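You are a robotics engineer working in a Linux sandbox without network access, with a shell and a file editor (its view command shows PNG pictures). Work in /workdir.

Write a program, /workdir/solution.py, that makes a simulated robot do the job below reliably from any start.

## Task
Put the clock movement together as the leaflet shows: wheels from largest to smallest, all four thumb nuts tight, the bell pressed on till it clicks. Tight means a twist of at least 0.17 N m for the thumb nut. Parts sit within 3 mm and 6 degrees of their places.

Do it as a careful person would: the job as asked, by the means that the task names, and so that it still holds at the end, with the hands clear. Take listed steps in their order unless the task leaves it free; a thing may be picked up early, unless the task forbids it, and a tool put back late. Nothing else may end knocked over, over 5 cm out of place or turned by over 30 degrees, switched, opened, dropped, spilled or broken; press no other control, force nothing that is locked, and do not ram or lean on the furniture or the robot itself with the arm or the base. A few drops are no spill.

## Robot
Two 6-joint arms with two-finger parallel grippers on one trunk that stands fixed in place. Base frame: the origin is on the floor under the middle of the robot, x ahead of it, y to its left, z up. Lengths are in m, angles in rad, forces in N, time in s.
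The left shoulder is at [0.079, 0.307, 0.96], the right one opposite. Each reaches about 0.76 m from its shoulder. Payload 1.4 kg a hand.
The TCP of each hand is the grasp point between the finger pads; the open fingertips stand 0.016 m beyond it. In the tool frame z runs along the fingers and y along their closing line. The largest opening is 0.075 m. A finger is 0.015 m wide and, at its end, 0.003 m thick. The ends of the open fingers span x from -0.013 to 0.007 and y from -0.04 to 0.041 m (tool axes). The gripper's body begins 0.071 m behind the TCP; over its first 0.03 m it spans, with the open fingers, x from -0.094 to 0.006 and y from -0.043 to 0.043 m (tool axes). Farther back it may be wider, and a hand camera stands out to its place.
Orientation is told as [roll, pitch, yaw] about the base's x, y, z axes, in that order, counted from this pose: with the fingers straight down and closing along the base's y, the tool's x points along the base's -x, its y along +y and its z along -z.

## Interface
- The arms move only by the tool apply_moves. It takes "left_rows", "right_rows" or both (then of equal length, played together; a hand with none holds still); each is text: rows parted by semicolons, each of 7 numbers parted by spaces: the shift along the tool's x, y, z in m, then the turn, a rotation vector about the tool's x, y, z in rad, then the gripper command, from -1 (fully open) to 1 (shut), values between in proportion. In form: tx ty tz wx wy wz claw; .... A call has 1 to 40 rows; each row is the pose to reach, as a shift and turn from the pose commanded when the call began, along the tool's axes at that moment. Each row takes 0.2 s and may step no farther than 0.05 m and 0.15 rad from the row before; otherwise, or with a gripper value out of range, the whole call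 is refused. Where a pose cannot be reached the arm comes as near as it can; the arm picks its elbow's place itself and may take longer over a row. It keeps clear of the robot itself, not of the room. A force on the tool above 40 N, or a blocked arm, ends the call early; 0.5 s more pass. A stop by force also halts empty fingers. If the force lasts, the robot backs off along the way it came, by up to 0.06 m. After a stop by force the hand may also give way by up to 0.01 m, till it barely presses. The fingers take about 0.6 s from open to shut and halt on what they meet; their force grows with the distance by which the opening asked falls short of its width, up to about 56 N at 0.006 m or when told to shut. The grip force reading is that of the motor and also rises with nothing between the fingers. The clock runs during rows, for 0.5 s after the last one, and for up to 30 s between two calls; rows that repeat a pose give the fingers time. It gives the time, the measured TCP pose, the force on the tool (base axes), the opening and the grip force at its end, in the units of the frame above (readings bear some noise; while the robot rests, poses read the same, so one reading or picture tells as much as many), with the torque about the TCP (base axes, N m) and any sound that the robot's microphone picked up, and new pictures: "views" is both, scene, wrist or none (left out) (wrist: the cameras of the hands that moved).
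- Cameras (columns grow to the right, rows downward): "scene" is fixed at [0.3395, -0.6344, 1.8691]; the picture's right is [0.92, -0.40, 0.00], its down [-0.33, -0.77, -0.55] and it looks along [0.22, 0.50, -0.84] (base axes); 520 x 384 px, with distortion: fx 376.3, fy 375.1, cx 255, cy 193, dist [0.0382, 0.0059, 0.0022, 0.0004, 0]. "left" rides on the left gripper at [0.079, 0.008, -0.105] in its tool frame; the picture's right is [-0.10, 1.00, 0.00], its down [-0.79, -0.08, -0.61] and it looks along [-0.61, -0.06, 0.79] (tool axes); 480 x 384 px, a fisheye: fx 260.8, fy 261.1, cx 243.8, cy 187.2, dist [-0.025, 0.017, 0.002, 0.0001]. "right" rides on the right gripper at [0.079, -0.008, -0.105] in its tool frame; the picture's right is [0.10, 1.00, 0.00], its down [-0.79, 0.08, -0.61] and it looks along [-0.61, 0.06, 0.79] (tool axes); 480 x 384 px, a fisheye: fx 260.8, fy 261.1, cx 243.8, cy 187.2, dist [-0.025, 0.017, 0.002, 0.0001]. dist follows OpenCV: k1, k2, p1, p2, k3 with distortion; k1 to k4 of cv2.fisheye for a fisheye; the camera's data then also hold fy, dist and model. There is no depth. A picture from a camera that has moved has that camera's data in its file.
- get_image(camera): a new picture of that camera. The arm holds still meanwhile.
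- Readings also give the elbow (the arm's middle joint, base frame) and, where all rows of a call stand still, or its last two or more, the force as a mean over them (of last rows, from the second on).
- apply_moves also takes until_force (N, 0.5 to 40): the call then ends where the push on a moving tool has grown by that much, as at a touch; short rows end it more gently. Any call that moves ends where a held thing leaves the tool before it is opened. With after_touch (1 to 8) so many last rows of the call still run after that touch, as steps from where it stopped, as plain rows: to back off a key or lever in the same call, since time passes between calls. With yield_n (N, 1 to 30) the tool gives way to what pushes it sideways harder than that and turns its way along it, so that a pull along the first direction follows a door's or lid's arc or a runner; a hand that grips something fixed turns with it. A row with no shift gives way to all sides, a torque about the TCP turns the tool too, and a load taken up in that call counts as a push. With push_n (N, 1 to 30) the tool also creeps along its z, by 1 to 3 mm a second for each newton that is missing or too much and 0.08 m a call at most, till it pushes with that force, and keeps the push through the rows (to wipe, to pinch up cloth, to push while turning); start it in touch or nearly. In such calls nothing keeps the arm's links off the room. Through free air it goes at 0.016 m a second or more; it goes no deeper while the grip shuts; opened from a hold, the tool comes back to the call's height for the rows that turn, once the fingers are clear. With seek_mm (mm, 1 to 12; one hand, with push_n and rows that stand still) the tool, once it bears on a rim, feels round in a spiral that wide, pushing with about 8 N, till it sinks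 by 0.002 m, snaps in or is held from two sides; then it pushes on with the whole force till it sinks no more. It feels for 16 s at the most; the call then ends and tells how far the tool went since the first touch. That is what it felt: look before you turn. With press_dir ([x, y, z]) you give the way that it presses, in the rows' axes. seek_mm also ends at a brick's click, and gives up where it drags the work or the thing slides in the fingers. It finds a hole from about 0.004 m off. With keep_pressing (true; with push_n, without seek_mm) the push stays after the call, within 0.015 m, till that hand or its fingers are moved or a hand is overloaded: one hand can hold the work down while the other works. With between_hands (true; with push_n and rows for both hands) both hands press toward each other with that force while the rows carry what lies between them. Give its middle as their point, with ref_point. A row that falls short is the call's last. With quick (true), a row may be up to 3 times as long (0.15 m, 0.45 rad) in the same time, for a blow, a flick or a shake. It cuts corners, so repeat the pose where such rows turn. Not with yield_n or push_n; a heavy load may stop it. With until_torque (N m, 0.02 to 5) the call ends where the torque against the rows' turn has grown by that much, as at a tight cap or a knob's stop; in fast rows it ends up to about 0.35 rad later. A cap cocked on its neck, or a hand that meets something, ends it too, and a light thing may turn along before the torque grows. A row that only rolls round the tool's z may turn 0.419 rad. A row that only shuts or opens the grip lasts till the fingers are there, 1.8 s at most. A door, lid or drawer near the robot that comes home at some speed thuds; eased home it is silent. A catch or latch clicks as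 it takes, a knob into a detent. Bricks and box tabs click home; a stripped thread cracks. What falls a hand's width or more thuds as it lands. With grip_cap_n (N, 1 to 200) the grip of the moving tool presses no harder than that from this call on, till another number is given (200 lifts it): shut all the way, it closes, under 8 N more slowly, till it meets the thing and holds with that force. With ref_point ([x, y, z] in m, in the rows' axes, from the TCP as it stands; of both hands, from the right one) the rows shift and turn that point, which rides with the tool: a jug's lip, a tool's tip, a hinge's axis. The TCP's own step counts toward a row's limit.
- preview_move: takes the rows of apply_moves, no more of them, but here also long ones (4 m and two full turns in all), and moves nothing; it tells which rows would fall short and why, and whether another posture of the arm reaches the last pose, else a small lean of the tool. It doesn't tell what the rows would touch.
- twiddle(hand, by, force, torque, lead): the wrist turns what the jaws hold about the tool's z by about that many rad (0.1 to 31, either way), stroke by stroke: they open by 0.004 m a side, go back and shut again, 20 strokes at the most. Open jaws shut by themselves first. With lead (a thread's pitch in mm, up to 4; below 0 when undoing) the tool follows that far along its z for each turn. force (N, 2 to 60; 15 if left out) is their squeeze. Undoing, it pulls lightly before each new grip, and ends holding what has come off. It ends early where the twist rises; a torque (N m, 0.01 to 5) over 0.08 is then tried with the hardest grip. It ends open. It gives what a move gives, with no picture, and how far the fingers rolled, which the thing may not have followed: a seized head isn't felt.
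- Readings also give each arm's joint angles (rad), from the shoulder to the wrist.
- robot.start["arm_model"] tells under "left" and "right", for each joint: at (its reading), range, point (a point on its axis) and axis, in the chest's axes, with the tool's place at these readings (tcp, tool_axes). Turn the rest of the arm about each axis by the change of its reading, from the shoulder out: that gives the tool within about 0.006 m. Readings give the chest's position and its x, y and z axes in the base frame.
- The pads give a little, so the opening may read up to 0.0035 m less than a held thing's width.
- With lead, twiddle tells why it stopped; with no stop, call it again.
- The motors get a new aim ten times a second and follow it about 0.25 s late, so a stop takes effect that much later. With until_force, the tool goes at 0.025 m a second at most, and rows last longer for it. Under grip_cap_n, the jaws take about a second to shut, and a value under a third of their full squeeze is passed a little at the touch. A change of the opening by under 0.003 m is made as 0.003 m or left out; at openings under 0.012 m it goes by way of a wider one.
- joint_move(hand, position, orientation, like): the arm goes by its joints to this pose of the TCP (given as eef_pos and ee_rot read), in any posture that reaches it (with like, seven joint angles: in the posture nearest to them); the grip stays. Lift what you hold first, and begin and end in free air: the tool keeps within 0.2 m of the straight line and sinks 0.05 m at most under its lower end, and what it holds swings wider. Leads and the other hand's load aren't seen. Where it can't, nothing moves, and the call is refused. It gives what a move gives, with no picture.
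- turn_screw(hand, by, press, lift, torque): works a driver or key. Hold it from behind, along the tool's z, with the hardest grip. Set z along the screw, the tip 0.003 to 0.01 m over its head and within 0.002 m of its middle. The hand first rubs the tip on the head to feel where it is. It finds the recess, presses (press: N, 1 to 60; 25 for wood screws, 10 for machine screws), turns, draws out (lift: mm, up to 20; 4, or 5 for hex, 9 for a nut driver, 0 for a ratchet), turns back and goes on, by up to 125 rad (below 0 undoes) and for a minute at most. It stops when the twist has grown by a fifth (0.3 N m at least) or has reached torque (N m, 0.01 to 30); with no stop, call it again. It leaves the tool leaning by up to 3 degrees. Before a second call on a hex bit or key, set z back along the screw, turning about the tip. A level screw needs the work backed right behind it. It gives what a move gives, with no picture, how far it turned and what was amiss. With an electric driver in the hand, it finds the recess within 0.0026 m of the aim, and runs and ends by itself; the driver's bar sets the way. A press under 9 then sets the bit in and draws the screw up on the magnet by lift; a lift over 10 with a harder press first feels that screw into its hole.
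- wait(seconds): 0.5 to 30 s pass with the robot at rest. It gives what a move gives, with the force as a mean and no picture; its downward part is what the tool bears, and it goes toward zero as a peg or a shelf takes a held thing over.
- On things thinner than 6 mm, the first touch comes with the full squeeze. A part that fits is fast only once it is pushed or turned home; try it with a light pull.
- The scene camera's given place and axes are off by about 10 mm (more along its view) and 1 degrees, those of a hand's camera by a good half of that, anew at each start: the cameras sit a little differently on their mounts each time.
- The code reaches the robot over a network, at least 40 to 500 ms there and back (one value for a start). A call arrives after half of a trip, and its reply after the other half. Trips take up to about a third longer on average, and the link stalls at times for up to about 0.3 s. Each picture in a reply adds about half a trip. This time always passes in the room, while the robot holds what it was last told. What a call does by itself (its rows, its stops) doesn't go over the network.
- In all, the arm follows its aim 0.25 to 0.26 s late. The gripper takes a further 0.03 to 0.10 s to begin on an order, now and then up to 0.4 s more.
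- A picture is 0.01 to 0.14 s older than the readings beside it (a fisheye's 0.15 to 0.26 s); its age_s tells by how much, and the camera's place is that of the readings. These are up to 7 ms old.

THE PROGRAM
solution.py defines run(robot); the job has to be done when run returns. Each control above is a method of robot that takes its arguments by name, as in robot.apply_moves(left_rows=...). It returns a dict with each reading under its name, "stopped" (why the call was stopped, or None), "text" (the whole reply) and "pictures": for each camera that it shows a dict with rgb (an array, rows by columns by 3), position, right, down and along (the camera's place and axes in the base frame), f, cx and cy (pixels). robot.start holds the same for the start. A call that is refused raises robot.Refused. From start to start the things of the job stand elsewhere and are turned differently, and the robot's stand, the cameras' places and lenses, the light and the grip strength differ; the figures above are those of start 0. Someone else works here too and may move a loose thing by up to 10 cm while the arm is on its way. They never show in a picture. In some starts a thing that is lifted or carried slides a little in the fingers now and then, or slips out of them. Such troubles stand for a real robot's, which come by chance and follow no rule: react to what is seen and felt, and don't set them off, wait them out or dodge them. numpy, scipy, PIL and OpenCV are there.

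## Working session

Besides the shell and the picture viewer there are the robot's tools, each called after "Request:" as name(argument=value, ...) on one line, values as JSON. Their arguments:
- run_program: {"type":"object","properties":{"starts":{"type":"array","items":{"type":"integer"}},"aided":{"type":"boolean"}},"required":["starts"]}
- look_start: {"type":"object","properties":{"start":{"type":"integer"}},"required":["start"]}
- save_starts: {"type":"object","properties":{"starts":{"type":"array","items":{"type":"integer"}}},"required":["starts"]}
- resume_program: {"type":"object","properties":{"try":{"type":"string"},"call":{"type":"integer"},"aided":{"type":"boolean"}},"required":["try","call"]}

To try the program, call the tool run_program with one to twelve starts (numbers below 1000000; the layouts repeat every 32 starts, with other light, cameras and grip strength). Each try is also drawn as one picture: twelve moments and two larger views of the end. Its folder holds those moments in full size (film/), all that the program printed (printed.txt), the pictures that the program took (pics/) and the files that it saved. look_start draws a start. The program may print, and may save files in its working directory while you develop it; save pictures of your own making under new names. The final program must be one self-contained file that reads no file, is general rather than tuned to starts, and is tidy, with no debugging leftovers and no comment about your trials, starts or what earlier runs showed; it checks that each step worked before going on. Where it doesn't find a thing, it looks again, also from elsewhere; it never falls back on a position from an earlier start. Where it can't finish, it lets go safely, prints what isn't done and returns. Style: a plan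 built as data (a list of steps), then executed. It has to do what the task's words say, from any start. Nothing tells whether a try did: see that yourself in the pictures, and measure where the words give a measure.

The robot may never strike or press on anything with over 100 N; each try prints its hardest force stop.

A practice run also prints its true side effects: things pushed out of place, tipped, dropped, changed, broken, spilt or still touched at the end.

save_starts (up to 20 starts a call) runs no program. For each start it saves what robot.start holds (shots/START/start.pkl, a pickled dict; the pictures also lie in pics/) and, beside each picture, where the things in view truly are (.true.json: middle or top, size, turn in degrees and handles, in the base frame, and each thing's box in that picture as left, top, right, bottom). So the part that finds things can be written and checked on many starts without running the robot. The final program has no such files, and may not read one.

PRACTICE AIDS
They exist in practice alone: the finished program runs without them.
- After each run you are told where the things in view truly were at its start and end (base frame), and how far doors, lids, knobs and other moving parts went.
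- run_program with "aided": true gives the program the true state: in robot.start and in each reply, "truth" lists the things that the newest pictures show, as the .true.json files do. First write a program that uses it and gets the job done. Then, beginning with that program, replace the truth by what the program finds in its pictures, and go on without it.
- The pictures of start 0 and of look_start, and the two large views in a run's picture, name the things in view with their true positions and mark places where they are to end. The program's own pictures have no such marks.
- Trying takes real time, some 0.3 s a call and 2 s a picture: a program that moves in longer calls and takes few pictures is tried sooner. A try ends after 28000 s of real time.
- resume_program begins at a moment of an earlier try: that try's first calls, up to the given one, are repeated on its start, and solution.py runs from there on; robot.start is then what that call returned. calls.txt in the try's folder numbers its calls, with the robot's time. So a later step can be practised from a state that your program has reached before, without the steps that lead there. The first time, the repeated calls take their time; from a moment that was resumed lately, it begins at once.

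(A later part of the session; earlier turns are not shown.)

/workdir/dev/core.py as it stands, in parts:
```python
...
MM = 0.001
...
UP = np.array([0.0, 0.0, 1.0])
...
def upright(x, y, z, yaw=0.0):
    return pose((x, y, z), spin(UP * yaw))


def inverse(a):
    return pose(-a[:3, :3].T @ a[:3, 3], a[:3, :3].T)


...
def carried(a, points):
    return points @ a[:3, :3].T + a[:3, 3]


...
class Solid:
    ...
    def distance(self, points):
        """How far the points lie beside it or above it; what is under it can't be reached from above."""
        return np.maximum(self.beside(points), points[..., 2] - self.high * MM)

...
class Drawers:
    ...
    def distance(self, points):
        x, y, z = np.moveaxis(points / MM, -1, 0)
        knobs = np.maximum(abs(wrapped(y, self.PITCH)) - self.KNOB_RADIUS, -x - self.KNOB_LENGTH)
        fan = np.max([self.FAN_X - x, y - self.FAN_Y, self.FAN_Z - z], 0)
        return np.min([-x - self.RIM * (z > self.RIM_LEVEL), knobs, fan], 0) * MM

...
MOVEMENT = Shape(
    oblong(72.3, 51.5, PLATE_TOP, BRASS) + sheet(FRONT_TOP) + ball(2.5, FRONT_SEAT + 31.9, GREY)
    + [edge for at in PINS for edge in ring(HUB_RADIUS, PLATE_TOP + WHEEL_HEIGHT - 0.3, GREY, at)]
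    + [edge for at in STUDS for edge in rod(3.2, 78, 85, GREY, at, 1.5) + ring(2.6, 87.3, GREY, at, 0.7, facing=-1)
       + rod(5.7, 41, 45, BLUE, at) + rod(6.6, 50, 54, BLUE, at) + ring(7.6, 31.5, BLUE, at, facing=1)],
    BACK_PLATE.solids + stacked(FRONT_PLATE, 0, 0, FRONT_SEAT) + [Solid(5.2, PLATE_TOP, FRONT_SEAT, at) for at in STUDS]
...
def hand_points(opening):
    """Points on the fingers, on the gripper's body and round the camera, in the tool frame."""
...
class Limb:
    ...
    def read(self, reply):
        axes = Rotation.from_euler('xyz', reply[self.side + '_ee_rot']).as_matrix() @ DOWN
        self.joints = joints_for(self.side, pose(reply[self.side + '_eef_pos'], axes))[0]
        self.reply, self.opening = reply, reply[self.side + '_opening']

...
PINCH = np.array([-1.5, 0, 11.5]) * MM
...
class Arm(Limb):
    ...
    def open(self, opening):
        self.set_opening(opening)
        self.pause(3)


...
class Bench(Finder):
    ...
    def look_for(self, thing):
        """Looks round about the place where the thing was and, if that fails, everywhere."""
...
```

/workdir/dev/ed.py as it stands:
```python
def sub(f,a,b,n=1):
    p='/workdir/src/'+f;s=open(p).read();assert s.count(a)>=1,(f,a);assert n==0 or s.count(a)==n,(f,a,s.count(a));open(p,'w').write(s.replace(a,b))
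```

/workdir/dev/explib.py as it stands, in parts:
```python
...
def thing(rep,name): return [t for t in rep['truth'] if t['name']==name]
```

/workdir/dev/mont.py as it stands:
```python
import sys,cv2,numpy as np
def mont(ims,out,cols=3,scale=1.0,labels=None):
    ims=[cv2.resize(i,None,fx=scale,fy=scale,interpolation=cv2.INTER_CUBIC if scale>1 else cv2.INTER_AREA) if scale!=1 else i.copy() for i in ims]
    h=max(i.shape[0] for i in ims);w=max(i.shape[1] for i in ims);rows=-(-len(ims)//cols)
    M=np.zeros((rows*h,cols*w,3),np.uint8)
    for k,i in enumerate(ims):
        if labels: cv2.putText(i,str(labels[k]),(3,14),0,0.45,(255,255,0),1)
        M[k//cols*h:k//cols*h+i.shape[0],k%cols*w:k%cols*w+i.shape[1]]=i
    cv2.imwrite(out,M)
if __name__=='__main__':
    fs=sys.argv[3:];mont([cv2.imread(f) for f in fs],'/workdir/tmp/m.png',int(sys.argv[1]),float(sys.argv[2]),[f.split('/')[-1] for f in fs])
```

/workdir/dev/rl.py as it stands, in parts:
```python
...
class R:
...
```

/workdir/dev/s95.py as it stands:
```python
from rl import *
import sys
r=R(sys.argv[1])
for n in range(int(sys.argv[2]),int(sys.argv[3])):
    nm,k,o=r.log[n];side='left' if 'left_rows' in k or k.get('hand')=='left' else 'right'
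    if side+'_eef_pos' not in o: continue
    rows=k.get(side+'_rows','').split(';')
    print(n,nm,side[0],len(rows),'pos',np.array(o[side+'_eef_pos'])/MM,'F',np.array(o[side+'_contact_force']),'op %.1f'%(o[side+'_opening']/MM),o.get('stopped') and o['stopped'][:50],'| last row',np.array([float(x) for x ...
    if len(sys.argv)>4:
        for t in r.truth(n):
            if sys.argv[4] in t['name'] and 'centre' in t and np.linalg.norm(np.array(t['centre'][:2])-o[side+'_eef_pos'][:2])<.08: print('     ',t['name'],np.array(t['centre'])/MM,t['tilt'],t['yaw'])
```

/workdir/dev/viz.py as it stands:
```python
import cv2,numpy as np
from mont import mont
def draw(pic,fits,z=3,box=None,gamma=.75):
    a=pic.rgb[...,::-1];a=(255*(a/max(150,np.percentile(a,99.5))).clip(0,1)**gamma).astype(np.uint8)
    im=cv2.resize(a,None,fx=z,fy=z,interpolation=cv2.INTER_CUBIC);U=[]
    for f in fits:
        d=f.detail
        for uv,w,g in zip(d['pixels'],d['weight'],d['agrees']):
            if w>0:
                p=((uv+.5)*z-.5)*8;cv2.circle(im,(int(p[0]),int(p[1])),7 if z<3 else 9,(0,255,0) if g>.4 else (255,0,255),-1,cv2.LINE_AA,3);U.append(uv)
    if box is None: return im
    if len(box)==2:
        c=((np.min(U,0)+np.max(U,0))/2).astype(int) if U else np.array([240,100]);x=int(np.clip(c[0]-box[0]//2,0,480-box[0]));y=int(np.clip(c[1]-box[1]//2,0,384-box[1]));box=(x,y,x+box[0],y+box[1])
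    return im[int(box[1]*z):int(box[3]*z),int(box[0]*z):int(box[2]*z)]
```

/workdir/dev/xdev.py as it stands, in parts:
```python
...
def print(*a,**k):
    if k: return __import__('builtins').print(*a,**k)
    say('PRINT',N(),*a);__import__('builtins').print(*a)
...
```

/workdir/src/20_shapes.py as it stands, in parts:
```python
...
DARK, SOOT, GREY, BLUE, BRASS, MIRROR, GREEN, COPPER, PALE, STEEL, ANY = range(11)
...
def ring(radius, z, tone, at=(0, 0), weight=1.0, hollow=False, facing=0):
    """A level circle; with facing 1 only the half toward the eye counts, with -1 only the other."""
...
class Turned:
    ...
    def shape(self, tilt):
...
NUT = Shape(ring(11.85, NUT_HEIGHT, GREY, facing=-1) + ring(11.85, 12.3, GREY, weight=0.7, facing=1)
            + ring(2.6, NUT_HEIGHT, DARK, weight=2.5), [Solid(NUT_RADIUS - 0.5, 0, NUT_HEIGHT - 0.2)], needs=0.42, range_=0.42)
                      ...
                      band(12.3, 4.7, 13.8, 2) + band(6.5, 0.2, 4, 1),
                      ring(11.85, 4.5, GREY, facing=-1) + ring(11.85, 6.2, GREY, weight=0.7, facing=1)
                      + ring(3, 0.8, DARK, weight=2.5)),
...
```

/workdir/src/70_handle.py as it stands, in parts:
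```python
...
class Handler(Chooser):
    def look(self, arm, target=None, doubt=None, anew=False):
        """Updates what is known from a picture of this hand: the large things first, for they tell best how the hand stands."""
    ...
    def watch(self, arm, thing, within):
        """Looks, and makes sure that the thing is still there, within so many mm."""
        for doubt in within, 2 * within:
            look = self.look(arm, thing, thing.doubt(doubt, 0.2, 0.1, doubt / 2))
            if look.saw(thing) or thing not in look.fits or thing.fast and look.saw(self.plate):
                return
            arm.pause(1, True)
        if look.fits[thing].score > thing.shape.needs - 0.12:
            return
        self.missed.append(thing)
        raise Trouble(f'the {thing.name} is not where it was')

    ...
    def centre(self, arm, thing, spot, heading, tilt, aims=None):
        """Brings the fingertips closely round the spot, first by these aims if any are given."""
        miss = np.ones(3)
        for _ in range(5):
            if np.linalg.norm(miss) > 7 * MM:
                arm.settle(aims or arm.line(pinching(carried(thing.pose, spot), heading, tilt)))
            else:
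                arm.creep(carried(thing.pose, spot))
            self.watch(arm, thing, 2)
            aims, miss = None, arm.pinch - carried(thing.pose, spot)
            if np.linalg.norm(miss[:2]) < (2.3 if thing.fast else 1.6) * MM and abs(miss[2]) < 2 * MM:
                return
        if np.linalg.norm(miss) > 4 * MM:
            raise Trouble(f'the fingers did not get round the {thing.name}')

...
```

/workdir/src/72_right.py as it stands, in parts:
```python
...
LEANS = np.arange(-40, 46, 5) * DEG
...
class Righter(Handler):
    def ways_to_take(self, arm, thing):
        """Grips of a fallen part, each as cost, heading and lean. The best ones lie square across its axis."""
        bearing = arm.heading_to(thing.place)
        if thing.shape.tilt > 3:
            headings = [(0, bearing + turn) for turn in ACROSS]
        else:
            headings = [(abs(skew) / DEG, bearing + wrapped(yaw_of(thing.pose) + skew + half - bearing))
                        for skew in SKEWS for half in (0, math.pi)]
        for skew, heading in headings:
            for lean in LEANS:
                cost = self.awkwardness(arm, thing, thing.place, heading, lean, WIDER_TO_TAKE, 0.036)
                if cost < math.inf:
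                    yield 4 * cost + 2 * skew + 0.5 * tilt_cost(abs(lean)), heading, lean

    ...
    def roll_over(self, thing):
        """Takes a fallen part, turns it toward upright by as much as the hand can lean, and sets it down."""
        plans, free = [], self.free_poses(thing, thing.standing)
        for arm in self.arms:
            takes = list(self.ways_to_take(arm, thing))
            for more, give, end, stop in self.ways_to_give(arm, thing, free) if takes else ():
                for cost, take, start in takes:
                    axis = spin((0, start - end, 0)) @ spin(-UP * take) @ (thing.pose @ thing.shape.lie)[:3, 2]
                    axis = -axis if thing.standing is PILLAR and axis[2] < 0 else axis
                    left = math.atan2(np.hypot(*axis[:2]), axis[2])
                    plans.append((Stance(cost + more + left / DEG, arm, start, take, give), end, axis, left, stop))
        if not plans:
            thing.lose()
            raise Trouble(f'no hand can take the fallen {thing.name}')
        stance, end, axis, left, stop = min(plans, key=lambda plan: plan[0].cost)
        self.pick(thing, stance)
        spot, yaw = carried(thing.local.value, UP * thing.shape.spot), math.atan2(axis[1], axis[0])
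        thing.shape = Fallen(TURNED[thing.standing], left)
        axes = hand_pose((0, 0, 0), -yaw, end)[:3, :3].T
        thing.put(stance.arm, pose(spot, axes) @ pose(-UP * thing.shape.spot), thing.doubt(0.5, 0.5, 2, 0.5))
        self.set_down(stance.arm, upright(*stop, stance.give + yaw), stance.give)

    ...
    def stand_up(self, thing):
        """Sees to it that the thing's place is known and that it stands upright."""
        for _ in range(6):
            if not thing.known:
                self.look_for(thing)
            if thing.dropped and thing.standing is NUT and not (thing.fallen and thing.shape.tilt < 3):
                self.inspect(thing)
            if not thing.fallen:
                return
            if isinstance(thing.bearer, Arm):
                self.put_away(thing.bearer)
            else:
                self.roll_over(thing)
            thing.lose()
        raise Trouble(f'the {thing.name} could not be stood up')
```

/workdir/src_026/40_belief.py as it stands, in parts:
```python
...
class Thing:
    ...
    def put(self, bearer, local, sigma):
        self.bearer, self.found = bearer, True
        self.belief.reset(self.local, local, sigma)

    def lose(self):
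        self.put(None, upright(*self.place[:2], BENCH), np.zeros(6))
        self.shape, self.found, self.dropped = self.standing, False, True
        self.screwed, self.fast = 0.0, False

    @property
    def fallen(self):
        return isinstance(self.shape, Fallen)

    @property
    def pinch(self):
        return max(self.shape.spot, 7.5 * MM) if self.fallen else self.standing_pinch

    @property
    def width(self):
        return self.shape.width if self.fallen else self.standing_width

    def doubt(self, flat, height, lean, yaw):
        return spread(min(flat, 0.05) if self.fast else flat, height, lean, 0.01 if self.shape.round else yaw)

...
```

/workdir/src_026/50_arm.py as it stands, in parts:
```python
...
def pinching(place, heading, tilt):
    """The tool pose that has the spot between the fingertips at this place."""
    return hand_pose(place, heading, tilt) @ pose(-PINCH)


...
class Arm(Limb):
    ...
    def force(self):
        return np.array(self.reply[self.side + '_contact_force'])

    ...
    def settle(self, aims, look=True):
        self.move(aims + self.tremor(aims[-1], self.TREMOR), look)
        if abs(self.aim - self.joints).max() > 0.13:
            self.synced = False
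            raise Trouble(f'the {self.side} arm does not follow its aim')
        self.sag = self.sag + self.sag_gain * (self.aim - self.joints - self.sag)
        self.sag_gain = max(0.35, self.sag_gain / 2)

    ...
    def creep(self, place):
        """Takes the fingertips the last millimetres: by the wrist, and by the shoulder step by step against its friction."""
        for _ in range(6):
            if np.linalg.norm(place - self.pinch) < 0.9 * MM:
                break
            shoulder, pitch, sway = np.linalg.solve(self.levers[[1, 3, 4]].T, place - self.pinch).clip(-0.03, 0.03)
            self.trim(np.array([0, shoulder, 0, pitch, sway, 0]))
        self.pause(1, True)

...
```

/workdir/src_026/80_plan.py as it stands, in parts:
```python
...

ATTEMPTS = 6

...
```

```bash
cd /workdir/dev; python s95.py 027_start181 38 61 2>&1 | cut -c1-150; python - <<'EOF'
from rl import *
r=R('027_start181')
for n in (41,48,55,126):
    l=r.looks[n];pts=carried(l['tool'],hand_points(round(l['opening'],3)));k=pts[:,2].argsort()
    loc=hand_points(round(l['opening'],3));body=loc[:,2]<-.07
    print(n,'pinch',carried(l['tool'],PINCH)/MM,'lowest finger',pts[~body,2].min()/MM,'body',pts[body,2].min()/MM,'tool z',l['tool'][:3,2]*100)
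    pl=[t for t in l['things'] if t[0]=='back plate'][0][1];print('   to movement',MOVEMENT.distance(carried(inverse(pl),pts)).min()/MM)
EOF
```

```text
38 apply_moves l 16 pos [355.5 125.2 934.1] F [ 3.  -0.5 -0.1] op 44.9 None | last row [   54.5    26.     14.    541.6   405.5 -1122.8  -189.3]
39 apply_moves l 15 pos [353.  126.  821.8] F [-0.7  0.7 -0.4] op 44.9 None | last row [ -62.7   28.6   91.4 -181.1  116.7 -164.6 -189.3]
40 apply_moves l 11 pos [353.5 124.9 799. ] F [-0.4  1.2  0.7] op 44.9 None | last row [ -15.1   -1.5   17.1   -4.7    4.8    9.5 -189.3]
41 apply_moves l 10 pos [354.7 124.  786.5] F [ 0.2 -0.6  1.2] op 44.9 None | last row [ -10.1   -0.3   11.     0.4    3.     1.9 -189.3]
42 apply_moves l 7 pos [354.9 122.6 787.2] F [-0.3  0.1  1.9] op 44.9 None | last row [  -0.8    1.2    2.6   -5.4    6.8   -6.8 -189.3]
43 apply_moves l 7 pos [354.5 123.  787.3] F [-1.2  0.5  3.1] op 44.9 None | last row [  -1.3    1.3    2.6   -7.1    3.4   -8.3 -189.3]
44 apply_moves l 7 pos [354.4 123.9 787. ] F [0.6 0.4 5.2] op 44.9 None | last row [  -0.1    1.2    2.3   -4.5    9.2   -3.7 -189.3]
45 apply_moves l 7 pos [354.3 123.9 787.1] F [ 0.5 -0.3  5.5] op 44.9 None | last row [  -0.8    0.3    2.5    0.5    8.    -0.9 -189.3]
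46 apply_moves l 7 pos [354.4 123.7 787.3] F [1.2 0.9 6.8] op 44.9 None | last row [  -0.4    1.3    2.5   -5.2    8.4   -5.2 -189.3]
47 apply_moves l 7 pos [354.3 123.5 787.8] F [2.9 0.6 8.1] op 44.7 None | last row [  -0.1    1.7    2.5   -7.9    9.3   -8.8 -189.3]
48 apply_moves l 1 pos [354.3 123.6 787.7] F [ 2.7 -0.3  8.3] op 44.7 None | last row [   0.     0.     0.     0.     0.     0.  -189.3]
49 apply_moves l 7 pos [354.3 123.8 788.3] F [ 1.5 -1.2  8.6] op 44.7 None | last row [  -0.1    2.6    2.5  -12.7    9.    -9.4 -189.3]
50 apply_moves l 7 pos [354.  124.1 788.6] F [ 4.3 -1.1  9.8] op 44.7 None | last row [   0.9    2.5    2.6  -10.5   15.4   -8.  -189.3]
51 apply_moves l 7 pos [353.7 123.9 789.1] F [ 4.1 -0.6 10.5] op 44.7 None | last row [  -0.6    1.6    3.    -5.7   10.1   -2.  -189.3]
52 apply_moves l 7 pos [353.5 124.3 789.1] F [ 4.7 -0.8 11.5] op 44.4 None | last row [  -0.8    1.4    2.9   -5.4    9.3   -2.3 -189.3]
53 apply_moves l 7 pos [352.  124.1 789.4] F [ 6.4 -0.7 14. ] op 44.4 None | last row [  -0.8    1.1    3.    -3.8    9.4   -2.9 -189.3]
54 apply_moves l 7 pos [353.2 124.2 790.1] F [ 3.4  0.6 14. ] op 44.4 None | last row [  -1.4    0.9    2.1   -3.8    2.3   -0.9 -189.3]
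55 apply_moves l 1 pos [353.2 124.2 790.1] F [ 3.9 -0.3 15. ] op 44.4 None | last row [   0.     0.     0.     0.     0.     0.  -189.3]
56 apply_moves l 7 pos [352.9 124.5 790.3] F [ 5.1 -0.1 17.4] op 44.4 None | last row [   2.     3.1    3.3  -12.3   25.2  -10.4 -189.3]
57 apply_moves l 7 pos [351.6 124.8 791.1] F [ 3.6  0.9 17.7] op 44.4 None | last row [  -1.3    1.2    3.9   -4.1   12.    -4.1 -189.3]
58 apply_moves l 7 pos [351.5 124.7 791.7] F [ 6.5 -0.3 19. ] op 44.4 None | last row [  -0.4    1.6    3.3   -5.5   13.8   -3.2 -189.3]
59 apply_moves l 7 pos [351.6 124.7 792.6] F [ 9.  -0.2 21.3] op 44.4 None | last row [  -0.8    1.7    3.5   -6.7   12.4   -6.6 -189.3]
60 apply_moves l 7 pos [353.9 124.5 794.7] F [1.3 0.  0.7] op 44.9 stopped in row 7 (left hand): the arm was blocked  | last row [   0.4    1.9    3.6
41 pinch [358.3 121.8 769.6] lowest finger 764.1374039776522 body 774.1707296946037 tool z [-52.8 -35.7 -77.1]
   to movement 12.850614441834196
48 pinch [358.  120.7 771.1] lowest finger 765.2199327092854 body 773.0633001655697 tool z [-54.1 -36.2 -75.9]
   to movement 11.82502786921124
55 pinch [357.2 121.6 773.7] lowest finger 767.64578181983 body 772.3528211790698 tool z [-56.2 -36.5 -74.2]
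   to movement 13.279754533906868
126 pinch [358.  121.3 769.2] lowest finger 763.5790825165242 body 771.0108831076702 tool z [-33.8 -56.  -75.6]
   to movement 14.906548105645328
```

```bash
cd /workdir/dev; cat > s96.py <<'EOF'
from rl import *
import glob,os
F=[]
for d in sorted(glob.glob('/workdir/runs/02[56]_*')):
    r=R(os.path.basename(d));L=open(d+'/log.txt').read().split('\n')
    for i,line in enumerate(L):
        if line.startswith('   centre') or 'did not get round' in line:
            for j in range(i-1,i-4,-1):
                if not L[j].startswith('    look'): break
                n=int(L[j].split()[1]);side={'l':'left','r':'right'}[L[j].split()[2]]
                while side+'_contact_force' not in r.log[n][2]: n-=1
                F.append((np.linalg.norm(r.log[n][2][side+'_contact_force']),int(d[-3:]),n,i-j,'round' in line))
F=np.array(F);print(len(F),np.percentile(F[:,0],[50,90,99,99.7]));print(F[np.argsort(-F[:,0])][:25])
EOF
python s96.py
```

```text
2193 [1.3 2.7 5.  7.6]
[[ 19.4 181.  667.    2.    0. ]
 [ 18.4 181.  660.    3.    0. ]
 [ 17.5 181.  674.    1.    0. ]
 [  8.8 187.  428.    1.    1. ]
 [  8.2 187.  427.    2.    1. ]
 [  8.1 187.  123.    2.    0. ]
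 [  7.7 181.  696.    1.    1. ]
 [  7.6 181.  695.    2.    1. ]
 [  7.  174.  629.    1.    0. ]
 [  7.  182.  593.    1.    1. ]
 [  6.6 187.  426.    3.    1. ]
 [  6.6 182.  592.    2.    1. ]
 [  6.5 187.  712.    2.    0. ]
 [  6.3 174.  602.    1.    0. ]
 [  5.9 182.  591.    3.    1. ]
 [  5.7 181.  694.    3.    1. ]
 [  5.5 176.  660.    1.    0. ]
 [  5.3 190.  428.    1.    0. ]
 [  5.3 182.  634.    3.    0. ]
 [  5.2 182.  307.    3.    0. ]
 [  5.2 174.  561.    1.    0. ]
 [  5.  173.  928.    3.    0. ]
 [  5.  182.  411.    3.    0. ]
 [  5.  177.  809.    2.    0. ]
 [  5.  177.  603.    2.    0. ]]
```

```bash
cd /workdir; sed -n 428,457p runs/026_start181/log.txt | cut -c1-200; cd dev; python s95.py 026_start181 645 678 nut | cut -c1-110 | awk 'NR%4<2'
```

```text
STEP 13 616 t1738 real2624 screw thumb nut 2 tight
  PICK 616 thumb nut right t20 take14 give32 c3.3 [ 467.6 -198.1  760.3]
    look 618 r bpl:60 tnn:86 tnn:89 tnn:85 play [ 0.1  0.9 -1.6] 
    look 619 r tnn:88 tnn:89 tnn:54 play [ 0.3  0.7 -2.8] 
    look 620 r tnn:84 tnn:88 play [ 0.2  1.1 -2.3] 
    look 621 r tnn:81 tnn:87 play [ 0.5  0.7 -2.1] 
    look 627 r tnn:81 tnn:86 play [ 0.3  0.8 -1.7] 
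   centre 627 [-0.6  0.2 -0.1]
    look 628 r tnn:85 tnn:88 play [ 0.2 -0.2 -1. ] true [ -11. -237.    0.] tilt 0 yaw -100.0 est [ -10.1 -235.1   -0.3]
    look 630 r tnn:92 tnn:58 tnn:87 play [ 0.5  0.2 -0.5] true [ -20. -237.   34.] tilt 2 yaw -100.0 est [ -19.2 -235.6   34. ]
  picked 630 open 22.2 pinch [-2.1  0.  11.3] true [ -20. -237.   34.] tilt 2 yaw -100.0 est [ -19.2 -235.6   34. ]
  SETDOWN 630 [400.9 143.9 760. ]
    look 632 r bb:87 bpl:40- tnn:89 play [ 1.  -0.2  1.2] true [  3. 115.  21.] tilt 2 yaw -82.0 est [ -0.6 117.4  23.7]
    look 633 r bb:86 bpl:39- tnn:88 play [ 0.9 -0.   1. ] true [  3. 115.  10.] tilt 2 yaw -82.0 est [ -0.5 115.9  12. ]
   SINK 638 0.6 F [0.5 0.6 5.1]
    look 641 r bb:89 bpl:40- tnn:85 play [0.8 0.1 0.9] 
  PICK 641 thumb nut left t8 take-24 give-27 c4.3 [404.1 145.5 760.1]
    look 643 l bb:92 bpl:50 tnn:77 play [ 1.5 -0.7 -3. ] 
    look 644 l bb:93 bpl:38- tnn:73 play [ 0.7 -0.  -0.9] 
    look 645 l bb:92 bpl:38- tnn:71 play [ 0.5 -0.3 -0.7] 
    look 646 l bb:92 bpl:38- tnn:77 play [ 0.3  0.6 -0.7] 
    look 653 l bb:91 bpl:40- tnn:74 play [-0.1  0.7 -1. ] 
    look 660 l bb:91 bpl:43 tnn:72 play [-0.4  0.6 -1.5] 
    look 667 l bb:91 bpl:39- tnn:72 play [-0.2  0.4 -0.7] 
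    look 674 l bb:91 bpl:38- tnn:75 play [-0.1  0.2 -0.5] 
   centre 674 [-1.7 -2.8 -0.1]
    look 675 l bb:92 bpl:37- tnn:69 play [ 0.3  0.4 -0. ] true [ -6. 107.  -1.] tilt 7 yaw -94.0 est [ -7.  105.8   1.5]
    look 677 l bb:91 bpl:35- tnn:72 play [0.9 0.3 0.7] true [-15. 113.  28.] tilt 8 yaw -94.0 est [-16.3 112.3  31.9]
  picked 677 open 22.2 pinch [-3.8  0.1  8. ] true [-15. 113.  28.] tilt 8 yaw -94.0 est [-16.3 112.3  31.9]
  !! 678 apply_moves stopped in row 4 (left hand): the held thing left the tool; the commanded pose is now the measured one None
645 apply_moves l 10 pos [391.  148.1 794.6] F [-1.4  1.1 -0.4] op 45.1 None | last row [   2.5   -0.3   18.5 
      thumb nut [395. 143. 767.] 0 -82.0
647 apply_moves l 7 pos [394.3 147.1 786.9] F [-0.5  2.1  3.6] op 45.1 None | last row [   3.9   -1.2    4.7  
      thumb nut [395. 143. 767.] 0 -82.0
649 apply_moves l 7 pos [393.1 147.2 785.7] F [-1.3  2.2  7.7] op 44.9 None | last row [   3.2   -0.9    3.7  
      thumb nut [395. 143. 767.] 0 -82.0
651 apply_moves l 7 pos [392.2 147.1 785. ] F [-0.2  3.7 11.5] op 44.9 None | last row [   3.3   -1.2    2.4  
      thumb nut [395. 143. 767.] 0 -82.0
653 apply_moves l 1 pos [391.4 147.1 784.6] F [-0.9  4.5 10.9] op 44.9 None | last row [   0.     0.     0.   
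      thumb nut [395. 143. 767.] 0 -82.0
655 apply_moves l 7 pos [390.4 147.  783.9] F [-1.2  5.3 13.8] op 44.9 None | last row [   2.3   -1.4    2.2  
      thumb nut [395. 143. 767.] 0 -82.0
657 apply_moves l 7 pos [389.8 146.7 783. ] F [-3.   6.7 15.1] op 44.7 None | last row [   1.1   -1.1    1.   
      thumb nut [395. 143. 767.] 0 -82.0
659 apply_moves l 7 pos [389.3 146.4 782.3] F [-1.6  7.2 14.8] op 44.7 None | last row [   0.1   -0.4    0.7  
      thumb nut [395. 143. 767.] 0 -82.0
661 apply_moves l 7 pos [389.2 146.3 782.4] F [-0.3  7.1 16.8] op 44.7 None | last row [   0.5   -0.5    1.   
      thumb nut [395. 143. 767.] 0 -82.0
663 apply_moves l 7 pos [389.1 146.1 782. ] F [-1.7  7.4 16.6] op 44.7 None | last row [   0.6   -0.3    0.8  
      thumb nut [395. 143. 767.] 0 -82.0
665 apply_moves l 7 pos [389.2 145.6 782. ] F [-0.8  7.1 16.7] op 44.7 None | last row [   0.2   -0.1    0.6  
      thumb nut [395. 143. 767.] 0 -82.0
667 apply_moves l 1 pos [389.1 145.3 781.8] F [-0.1  8.4 17.5] op 44.7 None | last row [   0.     0.     0.   
      thumb nut [395. 143. 767.] 0 -82.0
669 apply_moves l 7 pos [389.  145.3 781.8] F [-1.9  7.  17.2] op 44.7 None | last row [   0.6   -0.1   -0.3  
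      thumb nut [395. 143. 767.] 0 -82.0
671 apply_moves l 7 pos [389.1 145.  781.6] F [ 0.3  8.1 17.6] op 44.7 None | last row [   0.    -0.3   -0.2  
      thumb nut [395. 143. 767.] 0 -82.0
673 apply_moves l 7 pos [389.  145.  781.7] F [ 0.7  6.2 16.8] op 44.7 None | last row [   0.5   -0.2   -0.5  
      thumb nut [395. 143. 767.] 0 -82.0
675 apply_moves l 5 pos [384.2 141.5 779. ] F [-2.9  5.4 15.9] op 22.2 None | last row [   0.    0.    0.    0
      thumb nut [383. 138. 792.] 7 -94.0
677 apply_moves l 1 pos [375.5 145.  810.7] F [-1.   0.4 -1.8] op 22.2 None | last row [   4.9   -0.9   -4.7  
```

```bash
cd /workdir/dev; python - <<'EOF'
from ed import *
sub('50_arm.py',"""    @property
    def twist(self):""","""    @property
    def grounded(self):
        return self.force[2] > 6.5

    @property
    def twist(self):""")
sub('50_arm.py',"""            if np.linalg.norm(place - self.pinch) < 0.9 * MM:
                break""","""            if np.linalg.norm(place - self.pinch) < 0.9 * MM or self.grounded and place[2] < self.pinch[2]:
                break""")
sub('70_handle.py',"""        \"\"\"Brings the fingertips closely round the spot, first by these aims if any are given.\"\"\"
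        miss = np.ones(3)
        for _ in range(5):
            if np.linalg.norm(miss) > 7 * MM:
                arm.settle(aims or arm.line(pinching(carried(thing.pose, spot), heading, tilt)))
            else:
                arm.creep(carried(thing.pose, spot))
            self.watch(arm, thing, 2)
            aims, miss = None, arm.pinch - carried(thing.pose, spot)
""","""        \"\"\"Brings the fingertips closely round the spot, first by these aims if any are given; a little higher where they touch down.\"\"\"
        miss, higher = np.ones(3), 0
        for _ in range(5):
            place = carried(thing.pose, spot) + UP * higher
            if np.linalg.norm(miss) > 7 * MM:
                arm.settle(aims or arm.line(pinching(place, heading, tilt)))
            else:
                arm.creep(place)
            self.watch(arm, thing, 2)
            higher = min(higher + 2 * MM * arm.grounded, 4 * MM)
            aims, miss = None, arm.pinch - carried(thing.pose, spot) - UP * higher
""")
sub('70_handle.py',"""        \"\"\"Looks, and makes sure that the thing is still there, within so many mm.\"\"\"
""","""        \"\"\"Looks, and makes sure that the thing is still there, within so many mm. A fallen one shows badly from close by.\"\"\"
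""")
sub('70_handle.py',"""        if look.fits[thing].score > thing.shape.needs - 0.12:
            return
        self.missed""","""        if look.fits[thing].score > thing.shape.needs - 0.12 or thing.fallen and look.distance(thing) < 0.2:
            return
        self.missed""")
sub('20_shapes.py',"ring(11.85, 4.5, GREY, facing=-1) + ring(11.85, 6.2, GREY, weight=0.7, facing=1)","ring(12.1, 4.5, GREY, facing=-1) + ring(12.1, 6.2, GREY, weight=0.7, facing=1)")
sub('72_right.py',"""            for lean in LEANS:
                cost = self.awk""","""            for lean in LEANS[1:] if thing.pinch < 0.01 else LEANS:
                cost = self.awk""")
sub('72_right.py',"""        for _ in range(6):
            if not thing.known:
                self.look_for(thing)
""","""        left = None
        for _ in range(6):
            if not thing.known:
                self.look_for(thing)
            if thing.standing is NUT and left is not None and left @ thing.axis < -0.5:
                thing.put(None, thing.pose @ upright(0, 0, 0, math.pi), thing.doubt(2, 1, 1, 5))
""")
EOF
grep -n "def fallen" -A4 ../src/40_belief.py; sed -n '/def stand_up/,$p' ../src/72_right.py
```

```text
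90:    def fallen(self):
91-        return isinstance(self.shape, Fallen)
92-
93-    @property
94-    def pinch(self):
    def stand_up(self, thing):
        """Sees to it that the thing's place is known and that it stands upright."""
        left = None
        for _ in range(6):
            if not thing.known:
                self.look_for(thing)
            if thing.standing is NUT and left is not None and left @ thing.axis < -0.5:
                thing.put(None, thing.pose @ upright(0, 0, 0, math.pi), thing.doubt(2, 1, 1, 5))
            if thing.dropped and thing.standing is NUT and not (thing.fallen and thing.shape.tilt < 3):
                self.inspect(thing)
            if not thing.fallen:
                return
            if isinstance(thing.bearer, Arm):
                self.put_away(thing.bearer)
            else:
                self.roll_over(thing)
            thing.lose()
        raise Trouble(f'the {thing.name} could not be stood up')
```

```bash
cd /workdir/dev; python - <<'EOF'
from ed import *
sub('40_belief.py',"""    @property
    def pinch(self):
        return max(self.shape.spot""","""    @property
    def axis(self):
        \"\"\"The way from its foot to its top.\"\"\"
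        return (self.pose @ self.shape.lie if self.fallen else self.pose)[:3, 2]

    @property
    def pinch(self):
        return max(self.shape.spot""")
sub('72_right.py',"@ (thing.pose @ thing.shape.lie)[:3, 2]","@ thing.axis")
sub('72_right.py',"""        \"\"\"Sees to it that the thing's place is known and that it stands upright.\"\"\"
        left = None
""","""        \"\"\"Sees to it that the thing's place is known and that it stands upright. The ends of a lying nut look much alike,
        so it is taken to point the way in which it was laid down.\"\"\"
        laid = UP
""")
sub('72_right.py',"""            if thing.standing is NUT and left is not None and left @ thing.axis < -0.5:""","""            if thing.standing is NUT and laid[:2] @ thing.axis[:2] < -0.5:""")
sub('72_right.py',"""            if thing.dropped and thing.standing is NUT and not (thing.fallen and thing.shape.tilt < 3):""","""            if thing.standing is NUT and thing.dropped and abs(thing.axis[2]) > 0.9:""")
sub('72_right.py',"""                self.roll_over(thing)
            thing.lose()""","""                self.roll_over(thing)
            laid = thing.axis
            thing.lose()""")
sub('80_plan.py',"ATTEMPTS = 6","ATTEMPTS = 8")
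EOF
./mk.sh ../tmp/res.py
```

```text
(no output)
```

Request:
resume_program(try="026_start181", call=700, aided=true)

```text
start 181: the program ran to its end; ended at 2682 s after 244 calls; force stops 0; side effects: none; picture: runs/028_start181/film.png
truly, at the start (base frame, m): clock back plate middle [0.46, 0.086, 0.803], turned -2.0 degrees; spring barrel middle [0.562, 0.359, 0.788], turned -77.0 degrees; large wheel middle [0.544, 0.434, 0.788], turned -77.0 degrees; middle wheel middle [0.578, 0.288, 0.788], turned -77.0 degrees; small wheel middle [0.593, 0.227, 0.788], turned -77.0 degrees; blued pillar middle [0.483, 0.399, 0.789], turned -77.0 degrees; blued pillar middle [0.495, 0.345, 0.789], turned -77.0 degrees; blued pillar middle [0.508, 0.29, 0.789], turned -77.0 degrees; blued pillar middle [0.521, 0.236, 0.789], turned -77.0 degrees; clock front plate middle [0.566, -0.109, 0.776], turned -103.0 degrees; thumb nut middle [0.564, -0.302, 0.767], turned 103.0 degrees; thumb nut middle [0.385, -0.354, 0.767], turned -134.0 degrees; thumb nut middle [0.45, -0.287, 0.767], turned -131.0 degrees; thumb nut middle [0.455, -0.201, 0.767], turned -94.0 degrees; copper bell middle [0.378, -0.248, 0.774], turned 54.0 degrees; plate rest middle [0.438, -0.105, 0.765], turned -90.0 degrees
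truly, at the end (base frame, m): clock back plate middle [0.417, 0.034, 0.803], turned 13.0 degrees; spring barrel middle [0.383, 0.024, 0.811], turned -123.0 degrees; large wheel middle [0.411, 0.043, 0.811], turned -11.0 degrees; middle wheel middle [0.437, 0.028, 0.811], turned 60.0 degrees; small wheel middle [0.454, 0.049, 0.811], turned -170.0 degrees; blued pillar middle [0.349, 0.06, 0.812], turned -128.0 degrees; blued pillar middle [0.367, -0.019, 0.812], turned -126.0 degrees; blued pillar middle [0.485, 0.008, 0.812], turned -101.0 degrees; clock front plate middle [0.417, 0.033, 0.849], turned -167.0 degrees; thumb nut middle [0.484, 0.008, 0.843], turned 123.0 degrees; thumb nut middle [0.385, -0.354, 0.767], turned -134.0 degrees; thumb nut middle [0.45, -0.287, 0.767], turned -131.0 degrees; thumb nut middle [0.467, 0.086, 0.843], turned 71.0 degrees; copper bell middle [0.378, -0.248, 0.774], turned 54.0 degrees; green baize board middle [0.533, 0.325, 0.772], turned -76.0 degrees; desk fan vanes middle [0.653, -0.6, 1.025], turned to 0.0 degrees (shut 0.0, open 180.0)
truly, parts that move: top desk drawer slides from 0 (shut) to 351 (open) mm: 0 at the start, 0 to 0 on the way, 0 at the end; sewing drawer number two slides from 0 (shut) to 133 (open) mm: 0 at the start, 0 to 0 on the way, 0 at the end; sewing drawer number six slides from 0 (shut) to 133 (open) mm: 0 at the start, 0 to 0 on the way, 0 at the end; sewing drawer number seven slides from 0 (shut) to 133 (open) mm: 0 at the start, 0 to 0 on the way, 0 at the end; sewing drawer number one slides from 0 (shut) to 133 (open) mm: 0 at the start, 0 to 0 on the way, 0 at the end; sewing drawer number eight slides from 0 (shut) to 133 (open) mm: 0 at the start, 0 to 0 on the way, 0 at the end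; sewing drawer number three slides from 0 (shut) to 133 (open) mm: 0 at the start, 0 to 0 on the way, 0 at the end; desk fan vanes turns from 0 (shut) to 180 (open) degrees: 0 at the start, 0 to 0 on the way, 0 at the end
Trouble with "screw thumb nut 2 tight": the left arm was stopped (stopped in row 1 (left hand): the held thing left the tool; the commanded pose is now the measured one)
The clock movement is put together.
```

```bash
cd /workdir; grep -v "^    look\|stroke\|centre" runs/028_start181/log.txt | cut -c1-200 | head -70
```

```text
STEP 13 4 t1965 real4 screw thumb nut 2 tight
  LOOKFOR 4 thumb nut
  fallen? 7 3 True est [356.8 124.1 763.6] tilt 180 yaw 0
  FOUND 7 est [356.8 124.1 763.6] tilt 180 yaw 0 
  MOTTLE 12 0.22
  ROLL 13 est [358.2 122.1 763.6] tilt 180 yaw 0 
  PICK 13 thumb nut left t45 take-31 give-68 c121.2 [358.2 122.1 763.6]
  picked 30 open 22.0 pinch [-1.5  0.  13.2] true [-55. 106.  39.] tilt 179 yaw -54.0 est [-57.6 106.4  43. ]
  SETDOWN 30 [415.9 278.8 760. ]
   SINK 37 3.1 F [-0.6  0.1  4. ]
  rolled 40 est [413.2 283.2 760. ] tilt 95 yaw 110 true [403. 279. 772.] tilt 90
  LOOKFOR 40 thumb nut
  fallen? 43 3 True est [407.6 282.3 760.1] tilt 90 yaw 16
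  FOUND 43 est [407.6 282.3 760.1] tilt 90 yaw 16 true [403. 279. 772.] tilt 90
  ROLL 43 est [407.6 282.3 760.1] tilt 90 yaw 16 true [403. 279. 772.] tilt 90
  PICK 43 thumb nut left t-20 take16 give-82 c42.9 [407.6 282.3 760.1]
  !! 54 apply_moves stopped in row 1 (left hand): the held thing left the tool; the commanded pose is now the measured one None
PRINT 54 Trouble with "screw thumb nut 2 tight": the left arm was stopped (stopped in row 1 (left hand): the held thing left the tool; the commanded pose is now the measured one)
  LOOKFOR 58 thumb nut
  fallen? 61 3 True est [398.7 282.1 761.8] tilt 90 yaw 104
  FOUND 61 est [398.7 282.1 761.8] tilt 90 yaw 104 true [392. 278. 772.] tilt 90
  ROLL 61 est [398.7 282.1 761.8] tilt 90 yaw 104 true [392. 278. 772.] tilt 90
  PICK 61 thumb nut left t45 take-76 give-68 c34.7 [398.7 282.1 761.8]
  picked 77 open 22.2 pinch [ 2.1 -0.2 14.8] true [ 15. 244.  32.] tilt 90 yaw 14.0 est [ 14.5 244.7  35.4]
  SETDOWN 77 [415.8 278.9 760. ]
   SINK 85 1.1 F [-2.4  0.7  5.3]
  rolled 88 est [416.2 278.  760. ] tilt 9 yaw 112 true [406. 274. 767.] tilt 0
  LOOKFOR 88 thumb nut
  fallen? 91 3 True est [417.  277.  763.9] tilt 180 yaw 0
  FOUND 91 est [417.  277.  763.9] tilt 180 yaw 0 true [406. 274. 767.] tilt 0
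  MOTTLE 95 0.06
  PICK 96 thumb nut left t8 take-34 give-27 c5.0 [417.2 277.9 761.3]
  picked 103 open 23.1 pinch [-0.9  0.1 11.4] true [ 32. 240.  34.] tilt 2 yaw 87.0 est [ 31.9 239.6  36.6]
   aim 120 [-0.3  0.6  0. ]
   SINK 125 0.0 F [-2.   1.3  2.8]
   aim 132 [ 0.1 -0.6  0. ]
   SINK 137 -5.9 F [-1.4  0.9  0.2]
  over 138 [-0.4  0.3 -0.1] seat [60.  39.4 82. ] true [60. 40. 82.] tilt 0 yaw 91.0 est [59.6 39.7 81.9]
  lowered 140 [-0.8  0.1  0. ] F [ 2.8 -1.3  2.8] open 22.7 true [60. 40. 82.] tilt 0 yaw 91.0 est [59.2 39.5 82. ]
  MOUNTED 143 [-0.5  0.3 -0.7] true [60. 40. 82.] tilt 0 yaw 92.0 est [59.5 39.7 81.3]
  RUN 143 left t8 take43 give-97 c5.5
  !! 207 apply_moves stopped in row 19 (left hand): the torque grew by the amount asked; the commanded pose is now the measured one None
  ran 210 6.10 turns idle [ 8.  5.  5.  4.  7.  4.  2.  3.  8.  6.  1.  3.  4.  4. -1.] true [60. 39. 76.] tilt 0 yaw -165.0 est [58.9 40.1 77.3]
  TIGHT 242 idle 0.04 true [60. 39. 76.] tilt 0 yaw 74.0 est [58.8 40.1 77.6] ([0.417, 0.034, 0.803], 13.0)
STEP 17 243 t2676 real1196 take the hands clear
PRINT 244 The clock movement is put together.
END 244 t2682 real1200
```

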